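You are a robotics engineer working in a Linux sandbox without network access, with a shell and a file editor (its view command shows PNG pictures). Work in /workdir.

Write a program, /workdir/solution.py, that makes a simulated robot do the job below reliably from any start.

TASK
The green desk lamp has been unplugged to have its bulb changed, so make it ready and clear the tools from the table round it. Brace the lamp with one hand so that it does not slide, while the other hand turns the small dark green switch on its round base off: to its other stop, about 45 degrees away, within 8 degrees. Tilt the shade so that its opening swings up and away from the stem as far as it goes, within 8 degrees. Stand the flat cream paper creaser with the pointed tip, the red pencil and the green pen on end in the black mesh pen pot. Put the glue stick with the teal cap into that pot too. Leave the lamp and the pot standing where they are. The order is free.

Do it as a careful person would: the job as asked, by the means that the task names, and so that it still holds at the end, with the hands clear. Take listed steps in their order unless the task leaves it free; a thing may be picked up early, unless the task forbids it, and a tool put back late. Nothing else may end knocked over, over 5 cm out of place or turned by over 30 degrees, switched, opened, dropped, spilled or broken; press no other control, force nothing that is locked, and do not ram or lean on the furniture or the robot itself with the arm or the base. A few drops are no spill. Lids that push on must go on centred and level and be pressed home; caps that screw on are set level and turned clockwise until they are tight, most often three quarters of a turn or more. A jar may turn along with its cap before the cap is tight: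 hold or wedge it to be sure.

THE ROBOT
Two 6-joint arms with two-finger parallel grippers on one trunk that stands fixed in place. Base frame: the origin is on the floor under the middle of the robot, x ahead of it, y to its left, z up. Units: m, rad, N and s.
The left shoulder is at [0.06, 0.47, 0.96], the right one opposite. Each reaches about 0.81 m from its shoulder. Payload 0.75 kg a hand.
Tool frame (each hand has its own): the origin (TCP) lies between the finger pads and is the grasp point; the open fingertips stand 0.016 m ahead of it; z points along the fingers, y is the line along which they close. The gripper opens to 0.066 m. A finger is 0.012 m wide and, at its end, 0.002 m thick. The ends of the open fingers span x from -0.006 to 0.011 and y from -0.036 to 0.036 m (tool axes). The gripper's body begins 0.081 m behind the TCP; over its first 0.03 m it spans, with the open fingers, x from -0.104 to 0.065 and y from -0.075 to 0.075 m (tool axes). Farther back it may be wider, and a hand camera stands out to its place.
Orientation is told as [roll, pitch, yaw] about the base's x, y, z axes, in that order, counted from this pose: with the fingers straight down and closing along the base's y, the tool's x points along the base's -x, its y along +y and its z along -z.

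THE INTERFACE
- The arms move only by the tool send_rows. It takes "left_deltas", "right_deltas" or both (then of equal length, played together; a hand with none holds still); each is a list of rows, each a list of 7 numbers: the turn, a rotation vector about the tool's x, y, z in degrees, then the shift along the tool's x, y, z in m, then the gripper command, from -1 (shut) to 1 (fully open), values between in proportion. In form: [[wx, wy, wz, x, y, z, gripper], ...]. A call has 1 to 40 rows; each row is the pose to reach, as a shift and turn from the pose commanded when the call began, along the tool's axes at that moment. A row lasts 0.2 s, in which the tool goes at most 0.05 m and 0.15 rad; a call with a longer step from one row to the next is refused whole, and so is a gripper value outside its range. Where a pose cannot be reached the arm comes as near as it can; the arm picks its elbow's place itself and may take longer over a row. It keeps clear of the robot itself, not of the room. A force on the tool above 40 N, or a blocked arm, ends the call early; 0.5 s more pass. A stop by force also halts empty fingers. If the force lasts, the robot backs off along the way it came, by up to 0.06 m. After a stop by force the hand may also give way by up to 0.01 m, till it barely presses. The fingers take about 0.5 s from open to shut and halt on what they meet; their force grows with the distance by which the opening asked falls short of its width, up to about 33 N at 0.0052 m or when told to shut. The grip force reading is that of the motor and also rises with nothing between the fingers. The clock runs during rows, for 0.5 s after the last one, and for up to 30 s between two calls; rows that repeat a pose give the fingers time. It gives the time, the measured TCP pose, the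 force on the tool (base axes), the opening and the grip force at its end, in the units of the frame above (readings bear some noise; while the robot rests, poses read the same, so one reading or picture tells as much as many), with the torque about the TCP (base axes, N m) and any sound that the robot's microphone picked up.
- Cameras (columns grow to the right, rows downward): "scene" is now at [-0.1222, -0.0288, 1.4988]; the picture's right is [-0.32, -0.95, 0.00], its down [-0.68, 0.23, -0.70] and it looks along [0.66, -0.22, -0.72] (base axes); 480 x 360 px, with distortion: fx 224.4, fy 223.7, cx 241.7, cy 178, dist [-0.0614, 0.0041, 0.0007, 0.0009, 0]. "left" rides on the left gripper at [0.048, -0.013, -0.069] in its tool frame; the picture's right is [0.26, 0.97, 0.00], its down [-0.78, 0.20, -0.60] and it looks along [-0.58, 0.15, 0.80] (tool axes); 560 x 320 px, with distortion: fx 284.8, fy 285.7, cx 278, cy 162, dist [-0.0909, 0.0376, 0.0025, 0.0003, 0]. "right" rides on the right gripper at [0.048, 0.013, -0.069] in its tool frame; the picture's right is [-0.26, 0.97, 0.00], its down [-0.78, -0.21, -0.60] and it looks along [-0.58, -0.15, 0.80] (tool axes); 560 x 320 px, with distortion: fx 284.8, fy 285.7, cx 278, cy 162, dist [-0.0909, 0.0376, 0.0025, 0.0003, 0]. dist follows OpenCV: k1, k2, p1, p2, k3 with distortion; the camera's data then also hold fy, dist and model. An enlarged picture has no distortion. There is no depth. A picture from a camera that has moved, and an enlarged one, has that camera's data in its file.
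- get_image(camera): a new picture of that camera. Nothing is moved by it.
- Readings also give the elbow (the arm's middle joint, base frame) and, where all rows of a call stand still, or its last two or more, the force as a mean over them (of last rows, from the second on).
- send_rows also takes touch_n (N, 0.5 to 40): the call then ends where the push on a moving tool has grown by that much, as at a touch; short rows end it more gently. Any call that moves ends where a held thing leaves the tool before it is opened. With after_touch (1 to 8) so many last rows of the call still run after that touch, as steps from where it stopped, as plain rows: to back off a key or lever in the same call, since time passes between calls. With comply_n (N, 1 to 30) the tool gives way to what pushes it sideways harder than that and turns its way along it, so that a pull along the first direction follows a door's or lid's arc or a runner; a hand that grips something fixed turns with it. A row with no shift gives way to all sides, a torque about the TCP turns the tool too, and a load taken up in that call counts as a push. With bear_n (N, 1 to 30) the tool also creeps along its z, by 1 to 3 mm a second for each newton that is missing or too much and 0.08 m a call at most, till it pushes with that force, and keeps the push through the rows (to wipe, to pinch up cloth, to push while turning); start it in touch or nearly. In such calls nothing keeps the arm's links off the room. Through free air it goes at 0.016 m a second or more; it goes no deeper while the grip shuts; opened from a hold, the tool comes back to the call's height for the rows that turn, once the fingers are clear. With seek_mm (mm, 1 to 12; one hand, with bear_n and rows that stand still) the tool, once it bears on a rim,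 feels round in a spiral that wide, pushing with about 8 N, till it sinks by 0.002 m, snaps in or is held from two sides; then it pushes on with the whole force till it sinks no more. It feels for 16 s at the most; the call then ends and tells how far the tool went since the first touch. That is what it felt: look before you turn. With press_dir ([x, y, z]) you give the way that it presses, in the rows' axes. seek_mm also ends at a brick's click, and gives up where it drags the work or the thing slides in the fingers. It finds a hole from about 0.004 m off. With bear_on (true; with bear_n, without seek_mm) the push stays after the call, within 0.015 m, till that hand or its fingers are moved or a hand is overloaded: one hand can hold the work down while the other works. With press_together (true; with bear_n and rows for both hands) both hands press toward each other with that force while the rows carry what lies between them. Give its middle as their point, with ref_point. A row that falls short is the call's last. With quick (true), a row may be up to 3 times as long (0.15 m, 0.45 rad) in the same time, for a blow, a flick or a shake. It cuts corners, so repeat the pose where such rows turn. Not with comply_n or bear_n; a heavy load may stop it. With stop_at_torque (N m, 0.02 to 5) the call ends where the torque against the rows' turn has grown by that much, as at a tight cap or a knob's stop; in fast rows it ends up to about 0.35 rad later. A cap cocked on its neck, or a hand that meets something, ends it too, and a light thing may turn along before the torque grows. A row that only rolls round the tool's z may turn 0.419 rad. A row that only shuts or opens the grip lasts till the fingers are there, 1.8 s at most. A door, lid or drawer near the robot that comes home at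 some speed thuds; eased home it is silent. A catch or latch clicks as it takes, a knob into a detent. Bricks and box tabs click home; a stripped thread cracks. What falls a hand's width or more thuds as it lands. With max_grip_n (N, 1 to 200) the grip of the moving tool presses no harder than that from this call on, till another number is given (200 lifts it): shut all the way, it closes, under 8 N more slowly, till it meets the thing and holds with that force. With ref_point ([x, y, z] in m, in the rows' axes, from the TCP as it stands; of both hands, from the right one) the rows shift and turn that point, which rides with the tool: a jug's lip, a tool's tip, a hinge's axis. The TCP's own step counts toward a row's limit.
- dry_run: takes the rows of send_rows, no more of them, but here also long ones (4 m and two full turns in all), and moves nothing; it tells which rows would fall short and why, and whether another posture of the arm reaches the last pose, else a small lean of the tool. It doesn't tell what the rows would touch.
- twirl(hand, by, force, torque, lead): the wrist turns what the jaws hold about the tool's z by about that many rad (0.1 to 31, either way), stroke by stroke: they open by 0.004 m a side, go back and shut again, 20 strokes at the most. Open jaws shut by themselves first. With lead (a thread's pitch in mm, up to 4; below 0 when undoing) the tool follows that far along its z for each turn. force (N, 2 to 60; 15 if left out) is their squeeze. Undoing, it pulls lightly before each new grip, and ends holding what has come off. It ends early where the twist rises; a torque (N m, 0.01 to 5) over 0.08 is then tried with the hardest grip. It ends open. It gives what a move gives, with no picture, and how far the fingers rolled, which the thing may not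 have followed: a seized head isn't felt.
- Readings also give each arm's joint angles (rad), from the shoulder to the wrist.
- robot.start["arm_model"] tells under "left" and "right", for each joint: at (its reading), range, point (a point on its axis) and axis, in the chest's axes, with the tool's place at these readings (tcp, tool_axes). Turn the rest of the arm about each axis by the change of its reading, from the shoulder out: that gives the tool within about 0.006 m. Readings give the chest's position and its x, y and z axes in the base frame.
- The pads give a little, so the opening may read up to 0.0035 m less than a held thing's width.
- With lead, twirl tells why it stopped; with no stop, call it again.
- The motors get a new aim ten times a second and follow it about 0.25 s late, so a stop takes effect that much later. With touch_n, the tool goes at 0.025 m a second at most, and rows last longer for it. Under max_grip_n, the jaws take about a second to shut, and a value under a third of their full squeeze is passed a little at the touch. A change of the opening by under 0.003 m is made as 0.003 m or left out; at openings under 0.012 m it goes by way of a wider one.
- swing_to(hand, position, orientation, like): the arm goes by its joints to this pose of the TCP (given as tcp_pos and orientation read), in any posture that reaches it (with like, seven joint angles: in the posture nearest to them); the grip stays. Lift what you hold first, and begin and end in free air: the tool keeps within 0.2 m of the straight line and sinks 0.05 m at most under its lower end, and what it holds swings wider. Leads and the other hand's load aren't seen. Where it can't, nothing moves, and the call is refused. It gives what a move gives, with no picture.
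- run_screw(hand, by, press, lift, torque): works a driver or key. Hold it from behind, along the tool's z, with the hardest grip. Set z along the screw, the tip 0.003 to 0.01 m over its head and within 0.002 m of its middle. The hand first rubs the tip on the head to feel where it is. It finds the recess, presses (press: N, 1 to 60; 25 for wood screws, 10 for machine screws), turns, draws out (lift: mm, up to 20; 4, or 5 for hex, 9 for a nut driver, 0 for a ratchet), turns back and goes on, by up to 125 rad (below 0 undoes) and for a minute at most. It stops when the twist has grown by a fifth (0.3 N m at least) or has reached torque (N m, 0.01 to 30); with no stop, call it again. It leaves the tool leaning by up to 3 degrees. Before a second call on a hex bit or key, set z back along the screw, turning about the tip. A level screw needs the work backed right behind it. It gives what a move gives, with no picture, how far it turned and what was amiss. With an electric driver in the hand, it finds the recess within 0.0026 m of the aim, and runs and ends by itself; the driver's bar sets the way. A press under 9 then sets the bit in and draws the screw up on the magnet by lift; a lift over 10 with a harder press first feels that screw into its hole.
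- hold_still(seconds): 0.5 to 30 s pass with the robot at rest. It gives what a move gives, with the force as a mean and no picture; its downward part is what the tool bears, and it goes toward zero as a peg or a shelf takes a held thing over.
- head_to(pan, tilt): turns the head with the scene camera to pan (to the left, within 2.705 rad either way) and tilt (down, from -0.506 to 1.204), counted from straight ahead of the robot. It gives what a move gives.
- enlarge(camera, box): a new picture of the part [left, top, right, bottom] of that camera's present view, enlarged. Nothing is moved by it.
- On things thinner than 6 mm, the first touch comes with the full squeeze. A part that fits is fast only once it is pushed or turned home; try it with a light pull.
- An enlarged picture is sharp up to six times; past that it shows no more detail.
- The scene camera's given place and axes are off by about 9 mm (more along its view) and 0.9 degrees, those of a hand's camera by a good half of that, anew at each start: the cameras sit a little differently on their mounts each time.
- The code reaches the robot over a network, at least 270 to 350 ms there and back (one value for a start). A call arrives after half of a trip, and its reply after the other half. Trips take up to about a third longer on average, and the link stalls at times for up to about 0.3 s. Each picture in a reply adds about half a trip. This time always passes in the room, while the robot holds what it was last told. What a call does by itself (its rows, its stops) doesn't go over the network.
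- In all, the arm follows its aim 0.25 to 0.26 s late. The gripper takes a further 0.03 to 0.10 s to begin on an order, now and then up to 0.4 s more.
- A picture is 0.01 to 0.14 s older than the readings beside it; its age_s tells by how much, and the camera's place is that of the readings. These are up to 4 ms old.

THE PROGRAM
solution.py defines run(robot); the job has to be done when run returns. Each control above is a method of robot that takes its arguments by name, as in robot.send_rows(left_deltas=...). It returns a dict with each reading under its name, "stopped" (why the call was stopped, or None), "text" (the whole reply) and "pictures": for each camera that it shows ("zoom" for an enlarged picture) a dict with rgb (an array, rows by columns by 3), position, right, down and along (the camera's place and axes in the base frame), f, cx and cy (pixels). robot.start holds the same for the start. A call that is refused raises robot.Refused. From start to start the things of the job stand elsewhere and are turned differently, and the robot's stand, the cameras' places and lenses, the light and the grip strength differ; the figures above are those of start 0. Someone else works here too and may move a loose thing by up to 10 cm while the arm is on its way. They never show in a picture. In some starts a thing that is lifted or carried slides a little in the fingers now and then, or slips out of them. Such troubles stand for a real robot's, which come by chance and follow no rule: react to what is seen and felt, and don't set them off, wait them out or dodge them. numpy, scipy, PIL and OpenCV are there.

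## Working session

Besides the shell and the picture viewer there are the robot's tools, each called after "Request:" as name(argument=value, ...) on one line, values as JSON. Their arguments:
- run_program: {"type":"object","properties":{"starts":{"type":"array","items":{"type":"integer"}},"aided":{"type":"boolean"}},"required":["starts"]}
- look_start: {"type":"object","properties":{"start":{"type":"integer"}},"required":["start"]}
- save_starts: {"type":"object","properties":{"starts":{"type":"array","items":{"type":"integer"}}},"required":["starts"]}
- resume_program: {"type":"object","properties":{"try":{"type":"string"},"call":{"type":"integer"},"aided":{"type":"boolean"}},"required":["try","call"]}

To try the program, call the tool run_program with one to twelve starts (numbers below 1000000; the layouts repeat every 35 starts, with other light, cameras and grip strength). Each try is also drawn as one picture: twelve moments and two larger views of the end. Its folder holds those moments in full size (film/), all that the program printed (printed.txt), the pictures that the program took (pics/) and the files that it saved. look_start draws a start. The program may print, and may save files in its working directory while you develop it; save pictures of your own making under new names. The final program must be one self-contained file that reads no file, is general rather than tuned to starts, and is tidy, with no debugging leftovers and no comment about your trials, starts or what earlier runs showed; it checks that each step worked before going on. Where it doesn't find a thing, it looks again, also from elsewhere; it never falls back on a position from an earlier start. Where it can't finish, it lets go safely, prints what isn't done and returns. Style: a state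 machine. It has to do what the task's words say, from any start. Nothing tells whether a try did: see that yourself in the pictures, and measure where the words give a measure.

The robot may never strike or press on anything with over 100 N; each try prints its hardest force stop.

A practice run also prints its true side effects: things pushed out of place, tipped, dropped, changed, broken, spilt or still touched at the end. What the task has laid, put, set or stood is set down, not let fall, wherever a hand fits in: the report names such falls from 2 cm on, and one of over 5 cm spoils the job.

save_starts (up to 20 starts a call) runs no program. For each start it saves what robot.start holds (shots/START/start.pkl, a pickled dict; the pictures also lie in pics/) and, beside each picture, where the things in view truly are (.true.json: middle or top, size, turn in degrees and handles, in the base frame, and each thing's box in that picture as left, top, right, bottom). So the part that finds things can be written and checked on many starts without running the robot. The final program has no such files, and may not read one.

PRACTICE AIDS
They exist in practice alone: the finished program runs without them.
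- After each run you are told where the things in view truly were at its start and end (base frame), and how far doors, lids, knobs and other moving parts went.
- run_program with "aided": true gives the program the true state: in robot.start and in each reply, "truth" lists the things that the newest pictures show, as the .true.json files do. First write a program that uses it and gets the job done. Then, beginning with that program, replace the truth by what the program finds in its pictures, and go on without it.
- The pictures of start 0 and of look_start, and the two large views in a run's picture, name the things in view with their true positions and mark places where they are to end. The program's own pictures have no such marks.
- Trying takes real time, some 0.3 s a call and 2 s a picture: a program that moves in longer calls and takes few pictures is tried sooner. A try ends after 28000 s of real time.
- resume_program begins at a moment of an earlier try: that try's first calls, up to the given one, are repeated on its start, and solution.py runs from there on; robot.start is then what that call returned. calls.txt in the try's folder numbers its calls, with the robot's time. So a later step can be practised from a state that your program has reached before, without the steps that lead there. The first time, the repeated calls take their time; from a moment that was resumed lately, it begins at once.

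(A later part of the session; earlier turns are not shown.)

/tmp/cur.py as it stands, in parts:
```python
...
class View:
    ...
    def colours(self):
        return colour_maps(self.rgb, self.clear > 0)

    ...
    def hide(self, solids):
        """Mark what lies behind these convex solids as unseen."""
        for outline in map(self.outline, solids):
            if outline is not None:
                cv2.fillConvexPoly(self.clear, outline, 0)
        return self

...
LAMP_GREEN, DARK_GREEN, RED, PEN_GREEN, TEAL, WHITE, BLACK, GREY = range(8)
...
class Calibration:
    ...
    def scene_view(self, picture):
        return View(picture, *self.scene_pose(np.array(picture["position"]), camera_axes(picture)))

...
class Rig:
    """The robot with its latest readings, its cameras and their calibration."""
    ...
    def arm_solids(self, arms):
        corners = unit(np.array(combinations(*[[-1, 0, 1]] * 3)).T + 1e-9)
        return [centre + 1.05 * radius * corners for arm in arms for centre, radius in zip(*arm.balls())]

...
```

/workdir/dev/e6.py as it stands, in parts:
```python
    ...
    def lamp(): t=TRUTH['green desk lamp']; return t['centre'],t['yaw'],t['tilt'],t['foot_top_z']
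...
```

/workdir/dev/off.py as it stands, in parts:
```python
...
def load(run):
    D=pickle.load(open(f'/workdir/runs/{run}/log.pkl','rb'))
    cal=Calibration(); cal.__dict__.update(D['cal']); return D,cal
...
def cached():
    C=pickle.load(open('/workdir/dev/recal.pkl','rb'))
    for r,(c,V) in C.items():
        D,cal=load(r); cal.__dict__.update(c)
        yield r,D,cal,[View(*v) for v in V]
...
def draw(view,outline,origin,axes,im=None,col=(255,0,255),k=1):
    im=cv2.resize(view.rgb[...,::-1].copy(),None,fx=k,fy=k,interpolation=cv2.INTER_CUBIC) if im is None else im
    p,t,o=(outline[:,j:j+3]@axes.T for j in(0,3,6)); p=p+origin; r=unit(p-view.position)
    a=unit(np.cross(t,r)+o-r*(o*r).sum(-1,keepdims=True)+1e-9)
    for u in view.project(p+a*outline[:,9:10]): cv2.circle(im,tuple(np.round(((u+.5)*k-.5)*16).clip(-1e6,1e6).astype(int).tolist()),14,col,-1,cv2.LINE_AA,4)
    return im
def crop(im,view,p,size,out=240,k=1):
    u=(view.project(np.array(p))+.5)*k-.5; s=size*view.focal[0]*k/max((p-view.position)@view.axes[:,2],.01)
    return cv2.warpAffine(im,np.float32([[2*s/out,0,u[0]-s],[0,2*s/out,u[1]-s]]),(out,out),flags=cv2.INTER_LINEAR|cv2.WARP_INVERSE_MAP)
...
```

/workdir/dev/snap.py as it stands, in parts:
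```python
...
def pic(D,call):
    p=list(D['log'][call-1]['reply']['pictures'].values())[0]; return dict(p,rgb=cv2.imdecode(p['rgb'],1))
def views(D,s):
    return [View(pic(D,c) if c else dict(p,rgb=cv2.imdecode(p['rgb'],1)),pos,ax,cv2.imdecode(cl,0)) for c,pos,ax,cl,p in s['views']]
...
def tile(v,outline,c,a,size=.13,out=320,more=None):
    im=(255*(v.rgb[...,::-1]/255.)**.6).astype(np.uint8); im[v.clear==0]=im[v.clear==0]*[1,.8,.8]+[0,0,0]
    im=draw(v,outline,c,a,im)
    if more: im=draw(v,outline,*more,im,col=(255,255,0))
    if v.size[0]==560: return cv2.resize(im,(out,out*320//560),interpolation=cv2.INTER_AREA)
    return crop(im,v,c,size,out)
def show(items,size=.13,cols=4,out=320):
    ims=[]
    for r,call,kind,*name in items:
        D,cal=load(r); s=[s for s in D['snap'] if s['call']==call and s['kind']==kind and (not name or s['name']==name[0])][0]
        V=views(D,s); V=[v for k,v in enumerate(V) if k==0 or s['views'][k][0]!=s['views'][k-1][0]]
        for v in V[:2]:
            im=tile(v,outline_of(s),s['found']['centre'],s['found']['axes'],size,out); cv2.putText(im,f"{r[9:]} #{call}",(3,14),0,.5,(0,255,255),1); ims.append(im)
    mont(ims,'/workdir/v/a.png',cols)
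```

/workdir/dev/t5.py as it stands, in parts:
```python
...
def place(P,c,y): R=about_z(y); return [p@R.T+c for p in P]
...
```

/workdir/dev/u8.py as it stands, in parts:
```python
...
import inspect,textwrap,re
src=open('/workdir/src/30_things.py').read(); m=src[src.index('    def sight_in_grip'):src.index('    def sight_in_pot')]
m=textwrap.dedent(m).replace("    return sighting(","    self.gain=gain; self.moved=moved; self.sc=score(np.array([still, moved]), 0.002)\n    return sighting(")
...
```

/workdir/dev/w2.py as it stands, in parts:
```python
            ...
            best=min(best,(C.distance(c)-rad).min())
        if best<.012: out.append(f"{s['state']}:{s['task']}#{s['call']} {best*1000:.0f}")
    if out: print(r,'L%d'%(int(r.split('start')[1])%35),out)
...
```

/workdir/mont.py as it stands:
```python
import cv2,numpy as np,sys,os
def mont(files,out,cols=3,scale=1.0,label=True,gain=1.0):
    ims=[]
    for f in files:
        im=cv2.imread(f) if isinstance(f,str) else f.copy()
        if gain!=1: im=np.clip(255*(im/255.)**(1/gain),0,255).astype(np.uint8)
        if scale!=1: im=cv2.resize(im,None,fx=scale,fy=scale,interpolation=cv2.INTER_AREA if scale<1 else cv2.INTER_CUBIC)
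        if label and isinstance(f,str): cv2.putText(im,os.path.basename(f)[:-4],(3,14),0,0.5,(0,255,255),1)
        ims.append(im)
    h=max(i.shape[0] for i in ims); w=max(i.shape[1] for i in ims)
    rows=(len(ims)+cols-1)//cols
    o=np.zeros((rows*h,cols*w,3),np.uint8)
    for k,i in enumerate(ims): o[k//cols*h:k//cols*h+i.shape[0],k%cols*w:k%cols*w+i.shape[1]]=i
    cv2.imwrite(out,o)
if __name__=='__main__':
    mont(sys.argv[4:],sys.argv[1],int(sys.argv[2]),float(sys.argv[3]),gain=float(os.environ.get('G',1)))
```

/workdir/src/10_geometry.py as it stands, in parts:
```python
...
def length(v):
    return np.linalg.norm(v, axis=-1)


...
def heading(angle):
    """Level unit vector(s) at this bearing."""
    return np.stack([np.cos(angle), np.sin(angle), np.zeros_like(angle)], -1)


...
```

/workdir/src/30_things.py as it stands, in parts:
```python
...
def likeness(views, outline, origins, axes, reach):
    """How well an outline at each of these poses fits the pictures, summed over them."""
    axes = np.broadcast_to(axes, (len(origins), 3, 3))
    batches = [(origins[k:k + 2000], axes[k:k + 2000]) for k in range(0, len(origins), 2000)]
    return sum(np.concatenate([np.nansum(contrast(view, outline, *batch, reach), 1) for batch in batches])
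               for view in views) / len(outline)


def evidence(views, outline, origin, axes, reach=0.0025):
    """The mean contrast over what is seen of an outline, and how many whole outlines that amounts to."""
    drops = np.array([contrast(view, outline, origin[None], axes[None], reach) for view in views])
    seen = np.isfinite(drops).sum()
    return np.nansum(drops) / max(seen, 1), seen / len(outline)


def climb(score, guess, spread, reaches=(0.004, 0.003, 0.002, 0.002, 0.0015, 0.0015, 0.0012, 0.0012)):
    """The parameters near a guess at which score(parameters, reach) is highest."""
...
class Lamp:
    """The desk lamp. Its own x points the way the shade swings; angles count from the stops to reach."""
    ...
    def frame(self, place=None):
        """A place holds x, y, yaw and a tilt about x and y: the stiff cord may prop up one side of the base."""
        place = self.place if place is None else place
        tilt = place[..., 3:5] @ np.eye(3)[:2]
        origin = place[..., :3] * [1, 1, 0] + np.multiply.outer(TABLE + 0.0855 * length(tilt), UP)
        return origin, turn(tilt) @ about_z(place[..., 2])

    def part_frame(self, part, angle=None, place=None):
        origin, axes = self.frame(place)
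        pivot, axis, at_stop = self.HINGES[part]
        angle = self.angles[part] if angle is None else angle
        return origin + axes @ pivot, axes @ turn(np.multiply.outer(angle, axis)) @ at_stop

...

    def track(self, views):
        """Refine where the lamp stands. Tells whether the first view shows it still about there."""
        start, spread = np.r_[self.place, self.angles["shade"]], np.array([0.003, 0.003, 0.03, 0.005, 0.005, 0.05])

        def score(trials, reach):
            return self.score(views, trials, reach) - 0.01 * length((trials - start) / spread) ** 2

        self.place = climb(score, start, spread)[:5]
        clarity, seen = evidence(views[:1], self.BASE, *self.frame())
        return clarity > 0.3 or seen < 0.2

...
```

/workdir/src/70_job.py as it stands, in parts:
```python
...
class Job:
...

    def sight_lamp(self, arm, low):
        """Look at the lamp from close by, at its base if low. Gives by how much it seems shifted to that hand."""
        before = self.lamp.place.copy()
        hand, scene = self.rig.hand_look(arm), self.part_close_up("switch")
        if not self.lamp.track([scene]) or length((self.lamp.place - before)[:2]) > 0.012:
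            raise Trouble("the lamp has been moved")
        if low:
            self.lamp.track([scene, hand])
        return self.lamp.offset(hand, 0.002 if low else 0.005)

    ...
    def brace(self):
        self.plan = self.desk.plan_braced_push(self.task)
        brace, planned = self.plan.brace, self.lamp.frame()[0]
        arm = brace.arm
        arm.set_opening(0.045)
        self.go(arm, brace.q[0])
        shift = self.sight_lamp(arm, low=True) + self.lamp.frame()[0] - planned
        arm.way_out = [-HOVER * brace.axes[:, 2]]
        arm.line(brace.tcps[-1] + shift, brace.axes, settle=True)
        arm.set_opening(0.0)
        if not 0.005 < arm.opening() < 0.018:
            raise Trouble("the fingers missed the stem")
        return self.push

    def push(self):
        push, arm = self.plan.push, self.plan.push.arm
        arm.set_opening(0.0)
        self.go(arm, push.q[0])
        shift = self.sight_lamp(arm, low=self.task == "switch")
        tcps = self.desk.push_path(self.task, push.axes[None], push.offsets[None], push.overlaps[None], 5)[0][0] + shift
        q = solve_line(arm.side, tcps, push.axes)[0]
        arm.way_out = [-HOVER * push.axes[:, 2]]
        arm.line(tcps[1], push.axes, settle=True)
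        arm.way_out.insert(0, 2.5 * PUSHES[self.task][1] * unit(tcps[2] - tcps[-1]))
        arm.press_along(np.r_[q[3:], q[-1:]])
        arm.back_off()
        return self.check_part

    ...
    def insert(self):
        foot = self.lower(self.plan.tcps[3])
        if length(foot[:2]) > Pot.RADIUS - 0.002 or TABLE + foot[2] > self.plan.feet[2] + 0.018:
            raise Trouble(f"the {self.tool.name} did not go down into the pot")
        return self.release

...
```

```bash
cd /workdir/dev; cat > /tmp/s.py <<'EOF'
import sys; sys.path.insert(0,'/workdir/dev')
from snap import *
D,cal=load('047_start407'); ims=[]
for s in D['snap']:
    if s['kind']=='track' and s['call'] in (80,86,105):
        v=views(D,s)[0]
        im=tile(v,Lamp.BASE,s['found']['centre'],s['found']['axes'],.13,480); cv2.putText(im,f"#{s['call']}",(3,14),0,.5,(0,255,255),1); ims.append(im)
        if s['call']==86:
            c=np.nan_to_num(v.colours[LAMP_GREEN],nan=.3); im=np.dstack([(255*c).astype(np.uint8)]*3); ims.append(crop(draw(v,Lamp.BASE,s['found']['centre'],s['found']['axes'],im),v,s['found']['centre'],.13,480))
mont(ims,'/workdir/v/a.png',3)
EOF
python3 /tmp/s.py; cat off.py | head -40
```

```text
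import sys,glob,pickle,time; sys.path.insert(0,'/workdir')
from mont import mont
exec('\n'.join(open(f).read() for f in sorted(glob.glob('/workdir/src/[1-9]*.py'))))
np.set_printoptions(precision=3,suppress=True,linewidth=200)
def load(run):
    D=pickle.load(open(f'/workdir/runs/{run}/log.pkl','rb'))
    cal=Calibration(); cal.__dict__.update(D['cal']); return D,cal
def rq(e,h): return np.delete(np.array(e['state'][h+'_joint angles']),2)
def hand_pics(D):
    for k,e in enumerate(D['log']):
        if e['control']=='get_image' and e['kw']['camera'] in SIDES: h=e['kw']['camera']; yield k,e,h,e['reply']['pictures'][h]
def recal(run,verbose=True):
    """replay calibration offline"""
    D,old=load(run); cal=Calibration(); cal.mount=old.mount
    T=TableMap([cal.scene_view(t) for t in D['tiles']]); done=set(); V=[]; prev=None; msg=[]
    for k,e,h,p in hand_pics(D):
        s=SIDES[h]; q=rq(e,h)
        if s not in done: cal.fit_fingertips(s,[p]); done.add(s)
        if prev is not None and np.abs(q-prev).max()<1e-3: continue
        prev=q
        clear=View(p,*cal.camera_in_tool(s)).hide(finger_solids(e['state'][h+'_opening'])).clear
        b=forward(s,q+cal.joint_errors(s,q))[0]
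        ok=cal.register(s,q,p,clear,T,D['overview']); a=forward(s,q+cal.joint_errors(s,q))[0]
        msg.append(f"{h[0]}:{length(a-b)*1000:.1f}" if ok else h[0]+':FAIL'); V.append((s,q,p,clear,cal.play[s].copy(),ok))
    if verbose: print(run,' '.join(msg))
    return D,cal,[View(p,*cal.hand_pose(s,q,None,pl),c) for s,q,p,c,pl,ok in V]
def cached():
    C=pickle.load(open('/workdir/dev/recal.pkl','rb'))
    for r,(c,V) in C.items():
        D,cal=load(r); cal.__dict__.update(c)
        yield r,D,cal,[View(*v) for v in V]
def truth0(D):
    T={t['name']:t for t in D['start']['truth']}
    for e in D['log'][:14]:
        for t in e['reply'].get('truth',[]): T.setdefault(t['name'],t)
    for k,t in D['truth'].items(): T.setdefault(k,t)
    return T
def draw(view,outline,origin,axes,im=None,col=(255,0,255),k=1):
    im=cv2.resize(view.rgb[...,::-1].copy(),None,fx=k,fy=k,interpolation=cv2.INTER_CUBIC) if im is None else im
    p,t,o=(outline[:,j:j+3]@axes.T for j in(0,3,6)); p=p+origin; r=unit(p-view.position)
```

View /workdir/v/a.png

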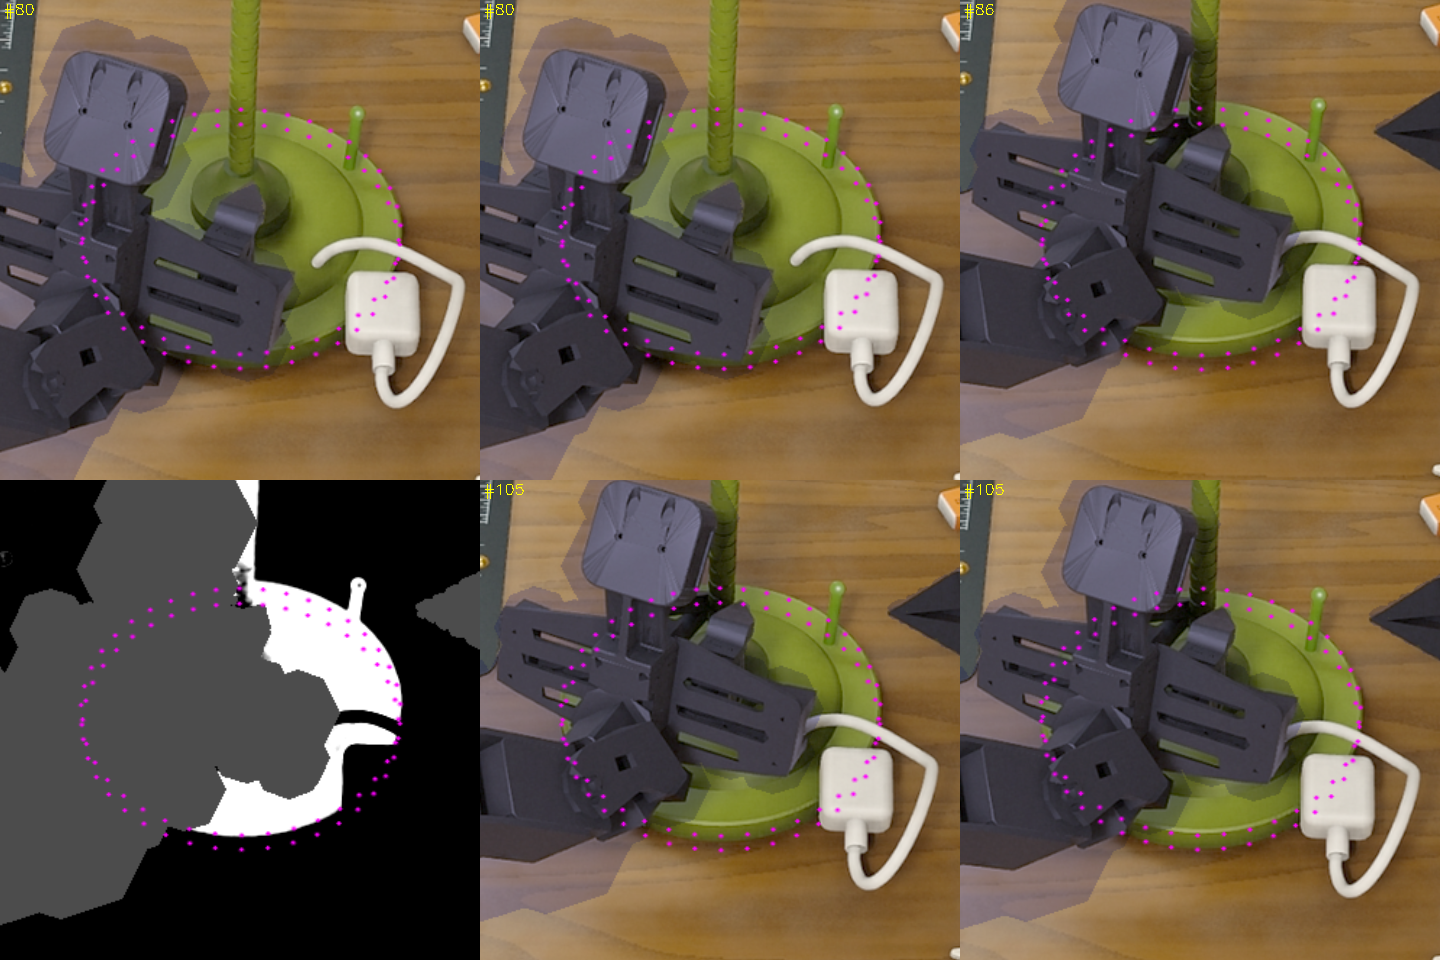

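```bash
cd /workdir/dev; ls ../runs/*/log.pkl | wc -l; ls ../runs/*/log.pkl | cut -d/ -f3 | cut -d_ -f1 | uniq -c | tr '\n' ' '; nproc; cat > /tmp/t.py <<'EOF'
import sys; sys.path.insert(0,'/workdir/dev')
from snap import *
from multiprocessing import Pool
def track_new(self, views):
    start, spread = np.r_[self.place, self.angles["shade"]], np.array([0.003, 0.003, 0.03, 0.005, 0.005, 0.05])
    def score(trials, reach):
        return self.score(views, trials, reach) - 0.01 * length((trials - start) / spread) ** 2
    peaks = np.array([climb(score, start + [shift, 0, 0, 0, 0, 0], spread) for shift in (0, -0.005, 0.005)])
    self.place = peaks[score(peaks, 0.002).argmax(), :5]
def one(r):
    out=[]
    try: D,cal=load(r)
    except Exception as e: return out
    if 'desk' not in D: return out
    for s in D['desk']:
        if s['state'] not in ('push','brace') or len(s['lamp'][0])<5: continue
        nxt=[t['call'] for t in D['desk'] if t['call']>s['call']]
        ks=[k for k in range(s['call'],nxt[0] if nxt else 0) if D['log'][k]['control']=='enlarge']
        if not ks: continue
        k=ks[0]; e=D['log'][k]
        rig=Rig(SimpleNamespace(start=D['start'])); cal.state,cal.play=e['cal']; rig.calibration=cal; rig.state=e['state']
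        v=cal.scene_view(pic(D,k+1)).hide(rig.arm_solids(rig.arms.values()))
        res=[]
        for f in (Lamp.track,track_new):
            L=Lamp(); L.place=s['lamp'][0].copy(); L.angles=dict(s['lamp'][1]); f(L,[v])
            res.append((L.place.copy(),*evidence([v],L.BASE,*L.frame())))
        ref=[t for t in D['desk'] if t['call']<=s['call'] and t['state']=='brace'][-1]['lamp'][0]
        out.append((r,k+1,s['state'],s['task'],ref,res))
    return out
if __name__=='__main__':
    rs=sorted(p.split('/')[-2] for p in glob.glob('/workdir/runs/*/log.pkl'))
    rs=[r for r in rs if int(r[:3])>=20]
    with Pool(4) as P: R=sum(P.map(one,rs,1),[])
    pickle.dump(R,open('/tmp/track.pkl','wb')); print(len(rs),len(R))
EOF
cp /tmp/t.py track1.py; time OMP_NUM_THREADS=1 timeout 560 python3 track1.py
```

```text
123
      1 004       2 005       3 006       6 007       1 008       1 009       3 010       3 011       8 012       7 014       7 015       9 016       6 017       4 019       9 020       9 021      11 022       6 025       1 029       2 030       2 033       4 034       2 036       2 039       3 042       6 043       4 044       1 047 2
62 264
real	2m32.029s
user	4m50.356s
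sys	0m4.073s
```

```bash
cd /workdir/dev; python3 - <<'EOF'
import pickle,numpy as np
R=pickle.load(open('/tmp/track.pkl','rb'))
for j,n in enumerate(('old','new')):
    c=np.array([r[5][j][1] for r in R]); s=np.array([r[5][j][2] for r in R]); d=np.array([np.linalg.norm((r[5][j][0]-r[4])[:2]) for r in R])*1000
    print(n,'clarity pct',np.percentile(c[s>=.2],[0,1,5,25,50]).round(2),'dist',np.percentile(d,[50,90,99,100]).round(1))
for r in R:
    (p,c,s),(q,c2,s2)=r[5]
    if min(c,c2)<.36 or np.linalg.norm((p-q)[:2])>.0025: print(r[0],r[1],r[2],r[3],'old c%.2f s%.2f'%(c,s),((p-r[4])[:2]*1000).round(),'new c%.2f s%.2f'%(c2,s2),((q-r[4])[:2]*1000).round())
EOF
```

```text
old clarity pct [0.26 0.38 0.41 0.52 0.56] dist [1.  2.3 5.3 6.3]
new clarity pct [0.26 0.38 0.41 0.52 0.56] dist [1.  2.4 6.  7.6]
042_start319 138 push shade old c0.33 s0.19 [2. 1.] new c0.44 s0.21 [-6.  4.]
042_start354 141 push shade old c0.45 s0.17 [1. 0.] new c0.22 s0.19 [-2.  1.]
043_start138 118 push shade old c0.35 s0.44 [-4. -1.] new c0.35 s0.44 [-4. -1.]
044_start319 142 push shade old c0.08 s0.19 [-1.  2.] new c0.38 s0.20 [3. 1.]
047_start407 86 push switch old c0.26 s0.53 [-6. -0.] new c0.26 s0.53 [-6. -0.]
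```

```bash
cd /workdir/dev; cat > /tmp/s.py <<'EOF'
import sys; sys.path.insert(0,'/workdir/dev')
from snap import *
D,cal=load('047_start407')
S=[s for s in D['snap'] if s['kind']=='track']
for s in S[:9]: print(s['call'],len(s['views']),(s['before']*[1000,1000,57.3,57.3,57.3]).round(1),(s['place']*[1000,1000,57.3,57.3,57.3]).round(1))
s=[s for s in S if s['call']==86][0]; v=views(D,s); L=Lamp(); L.angles=s['angles']
for dx in range(-6,12,2):
    p=s['before'].copy(); p[0]+=dx/1000; P=p[None]
    print(dx,*['%.3f'%x[0] for x in (likeness(v,L.BASE,*L.frame(P),.002),likeness(v,L.STALK,*L.frame(P),.002),likeness(v,L.OUTLINES['switch'],*L.part_frame('switch',None,P),.002))],'cost %.3f'%(.01*(dx/3)**2),'c%.2f s%.2f'%evidence(v,L.BASE,*L.frame(p)),'wide c%.2f s%.2f'%evidence(v,L.BASE,*L.frame(p),.005))
EOF
python3 /tmp/s.py
```

```text
75 2 [482.3 -15.7  17.9  -0.5   1.4] [485.2 -17.3  17.6  -0.3   0.8]
80 1 [485.2 -17.3  17.6  -0.3   0.8] [484.8 -17.7  16.8  -0.4   0.4]
80 2 [484.8 -17.7  16.8  -0.4   0.4] [483.5 -18.4  18.2  -0.5   0.2]
86 1 [483.5 -18.4  18.2  -0.5   0.2] [479.  -17.7  17.4  -0.6   0.1]
94 2 [479.  -17.7  17.4  -0.6   0.1] [487.1 -17.6  15.9  -0.5   0.2]
98 1 [487.1 -17.6  15.9  -0.5   0.2] [486.2 -18.1  15.9  -0.7   0.1]
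98 2 [486.2 -18.1  15.9  -0.7   0.1] [483.2 -18.2  15.9  -0.9  -0.3]
105 1 [483.2 -18.2  15.9  -0.9  -0.3] [481.1 -18.9  17.2  -0.8  -0.4]
105 2 [481.1 -18.9  17.2  -0.8  -0.4] [486.3 -18.5  16.   -0.5  -0.3]
-6 0.122 0.146 0.630 cost 0.040 c0.26 s0.54 wide c0.31 s0.55
-4 0.143 0.158 0.630 cost 0.018 c0.29 s0.54 wide c0.43 s0.54
-2 0.101 0.146 0.588 cost 0.004 c0.26 s0.55 wide c0.60 s0.54
0 0.146 0.146 0.520 cost 0.000 c0.30 s0.56 wide c0.60 s0.53
2 0.225 0.123 0.444 cost 0.004 c0.42 s0.54 wide c0.50 s0.53
4 0.235 0.148 0.374 cost 0.018 c0.46 s0.54 wide c0.50 s0.54
6 0.155 0.137 0.321 cost 0.040 c0.38 s0.54 wide c0.57 s0.53
8 0.095 0.146 0.240 cost 0.071 c0.21 s0.54 wide c0.66 s0.53
10 0.098 0.172 0.138 cost 0.111 c0.27 s0.53 wide c0.57 s0.50
```

```bash
cd /workdir/dev; cat > track2.py <<'EOF'
import sys; sys.path.insert(0,'/workdir/dev')
from snap import *
from multiprocessing import Pool
def one(r):
    out=[]; rng=np.random.default_rng(int(r[:3])*1000+int(r[9:]))
    try: D,cal=load(r)
    except Exception as e: return out
    if 'desk' not in D: return out
    for s in D['desk']:
        if s['state'] not in ('push','brace') or len(s['lamp'][0])<5: continue
        nxt=[t['call'] for t in D['desk'] if t['call']>s['call']]
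        ks=[k for k in range(s['call'],nxt[0] if nxt else 0) if D['log'][k]['control']=='enlarge']
        if not ks: continue
        k=ks[0]; e=D['log'][k]
        rig=Rig(SimpleNamespace(start=D['start'])); cal.state,cal.play=e['cal']; rig.calibration=cal; rig.state=e['state']
        v=cal.scene_view(pic(D,k+1)).hide(rig.arm_solids(rig.arms.values()))
        for d in (0,.016,.025,.05):
            L=Lamp(); L.place=s['lamp'][0].copy(); L.place[:2]+=d*heading(rng.uniform(0,6.28))[:2]; b=L.place.copy(); L.angles=dict(s['lamp'][1]); L.track([v])
            out.append((r,k+1,s['state'],s['task'],d,length((L.place-b)[:2]),length((L.place-s['lamp'][0])[:2]),*evidence([v],L.BASE,*L.frame()),*evidence([v],L.BASE,*L.frame(),.005)))
    return out
if __name__=='__main__':
    rs=sorted(p.split('/')[-2] for p in glob.glob('/workdir/runs/*/log.pkl'))
    rs=[r for r in rs if int(r[:3])>=20]
    with Pool(2) as P: R=sum(P.map(one,rs,1),[])
    pickle.dump(R,open('/tmp/track2.pkl','wb'))
    for st in ('brace','push'):
      for d in (0,.016,.025,.05):
        A=np.array([r[5:] for r in R if r[4]==d and r[2]==st]); 
        for n,c,s in (('old',A[:,2],A[:,3]),('new',A[:,4],A[:,5])):
            ok=((c>.3)|(s<.2))&(A[:,0]<=.012)
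            print(st,d,n,'n',len(A),'accepted',ok.sum(),'accepted while >8mm off',(ok&(A[:,1]>.008)).sum(),'of those hidden',(ok&(A[:,1]>.008)&(s<.2)).sum(),'clarity',np.percentile(c[s>=.2],[0,2,50,98,100]).round(2))
EOF
time OMP_NUM_THREADS=1 timeout 570 python3 track2.py
```

```text
brace 0 old n 133 accepted 133 accepted while >8mm off 0 of those hidden 0 clarity [0.38 0.41 0.56 0.6  0.63]
brace 0 new n 133 accepted 133 accepted while >8mm off 0 of those hidden 0 clarity [0.43 0.45 0.66 0.71 0.8 ]
brace 0.016 old n 133 accepted 24 accepted while >8mm off 21 of those hidden 0 clarity [0.05 0.09 0.3  0.59 0.63]
brace 0.016 new n 133 accepted 55 accepted while >8mm off 51 of those hidden 0 clarity [0.03 0.19 0.47 0.71 0.79]
brace 0.025 old n 133 accepted 0 accepted while >8mm off 0 of those hidden 0 clarity [-0.01  0.03  0.08  0.54  0.57]
brace 0.025 new n 133 accepted 5 accepted while >8mm off 5 of those hidden 0 clarity [-0.    0.07  0.17  0.64  0.67]
brace 0.05 old n 133 accepted 0 accepted while >8mm off 0 of those hidden 0 clarity [-0.01  0.02  0.04  0.11  0.14]
brace 0.05 new n 133 accepted 0 accepted while >8mm off 0 of those hidden 0 clarity [-0.02  0.02  0.06  0.13  0.17]
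push 0 old n 131 accepted 130 accepted while >8mm off 0 of those hidden 0 clarity [0.26 0.38 0.56 0.64 0.71]
push 0 new n 131 accepted 131 accepted while >8mm off 0 of those hidden 0 clarity [0.39 0.45 0.65 0.77 0.82]
push 0.016 old n 131 accepted 27 accepted while >8mm off 18 of those hidden 0 clarity [0.   0.09 0.28 0.61 0.64]
push 0.016 new n 131 accepted 65 accepted while >8mm off 52 of those hidden 2 clarity [0.   0.14 0.43 0.76 0.79]
push 0.025 old n 131 accepted 6 accepted while >8mm off 6 of those hidden 5 clarity [0.   0.   0.09 0.39 0.49]
push 0.025 new n 131 accepted 16 accepted while >8mm off 16 of those hidden 6 clarity [0.   0.   0.17 0.5  0.71]
push 0.05 old n 131 accepted 6 accepted while >8mm off 6 of those hidden 6 clarity [-0.02 -0.    0.05  0.12  0.13]
push 0.05 new n 131 accepted 12 accepted while >8mm off 12 of those hidden 12 clarity [-0.04  0.    0.06  0.16  0.18]
real	2m20.765s
user	4m28.744s
sys	0m3.369s
```

```bash
cd /workdir; python3 - <<'EOF'
def sub(f,a,b):
    s=open(f).read(); assert s.count(a)==1,(f,a); open(f,'w').write(s.replace(a,b))
sub('src/30_things.py','''    def track(self, views):
        """Refine where the lamp stands. Tells whether the first view shows it still about there."""''','''    def track(self, views, leeway=0.0025):
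        """Refine where the lamp stands. Tells whether the first view shows its base there, within the leeway."""''')
sub('src/30_things.py','''evidence(views[:1], self.BASE, *self.frame())
        return clarity''','''evidence(views[:1], self.BASE, *self.frame(), leeway)
        return clarity''')
sub('src/70_job.py','''    def sight_lamp(self, arm, low):''','''    def sight_lamp(self, arm, low, leeway):''')
sub('src/70_job.py','''self.lamp.track([scene]) or''','''self.lamp.track([scene], leeway) or''')
sub('src/70_job.py','''self.sight_lamp(arm, low=True) +''','''self.sight_lamp(arm, low=True, leeway=0.0025) +''')
sub('src/70_job.py','''        shift = self.sight_lamp(arm, low=self.task == "switch")''','''        # The bracing hand hides much of the base, and keeps it in place.
        shift = self.sight_lamp(arm, low=self.task == "switch", leeway=0.005)''')
EOF
cat src/*.py > solution.py; cp solution.py dev/final_048.py; diff dev/final_045.py solution.py; python3 -m pyflakes solution.py 2>/dev/null; awk 'length>120' solution.py | wc -l; grep -nE "truth|open\(|pickle|start [0-9]|trial run" solution.py; python3 -c "import solution"; rm -rf __pycache__
```

```text
707,708c707,708
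<     def track(self, views):
<         """Refine where the lamp stands. Tells whether the first view shows it still about there."""
---
>     def track(self, views, leeway=0.0025):
>         """Refine where the lamp stands. Tells whether the first view shows its base there, within the leeway."""
715c715
<         clarity, seen = evidence(views[:1], self.BASE, *self.frame())
---
>         clarity, seen = evidence(views[:1], self.BASE, *self.frame(), leeway)
1912c1912
<     def sight_lamp(self, arm, low):
---
>     def sight_lamp(self, arm, low, leeway):
1916c1916
<         if not self.lamp.track([scene]) or length((self.lamp.place - before)[:2]) > 0.012:
---
>         if not self.lamp.track([scene], leeway) or length((self.lamp.place - before)[:2]) > 0.012:
2013c2013
<         shift = self.sight_lamp(arm, low=True) + self.lamp.frame()[0] - planned
---
>         shift = self.sight_lamp(arm, low=True, leeway=0.0025) + self.lamp.frame()[0] - planned
2025c2025,2026
<         shift = self.sight_lamp(arm, low=self.task == "switch")
---
>         # The bracing hand hides much of the base, and keeps it in place.
>         shift = self.sight_lamp(arm, low=self.task == "switch", leeway=0.005)
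0
```

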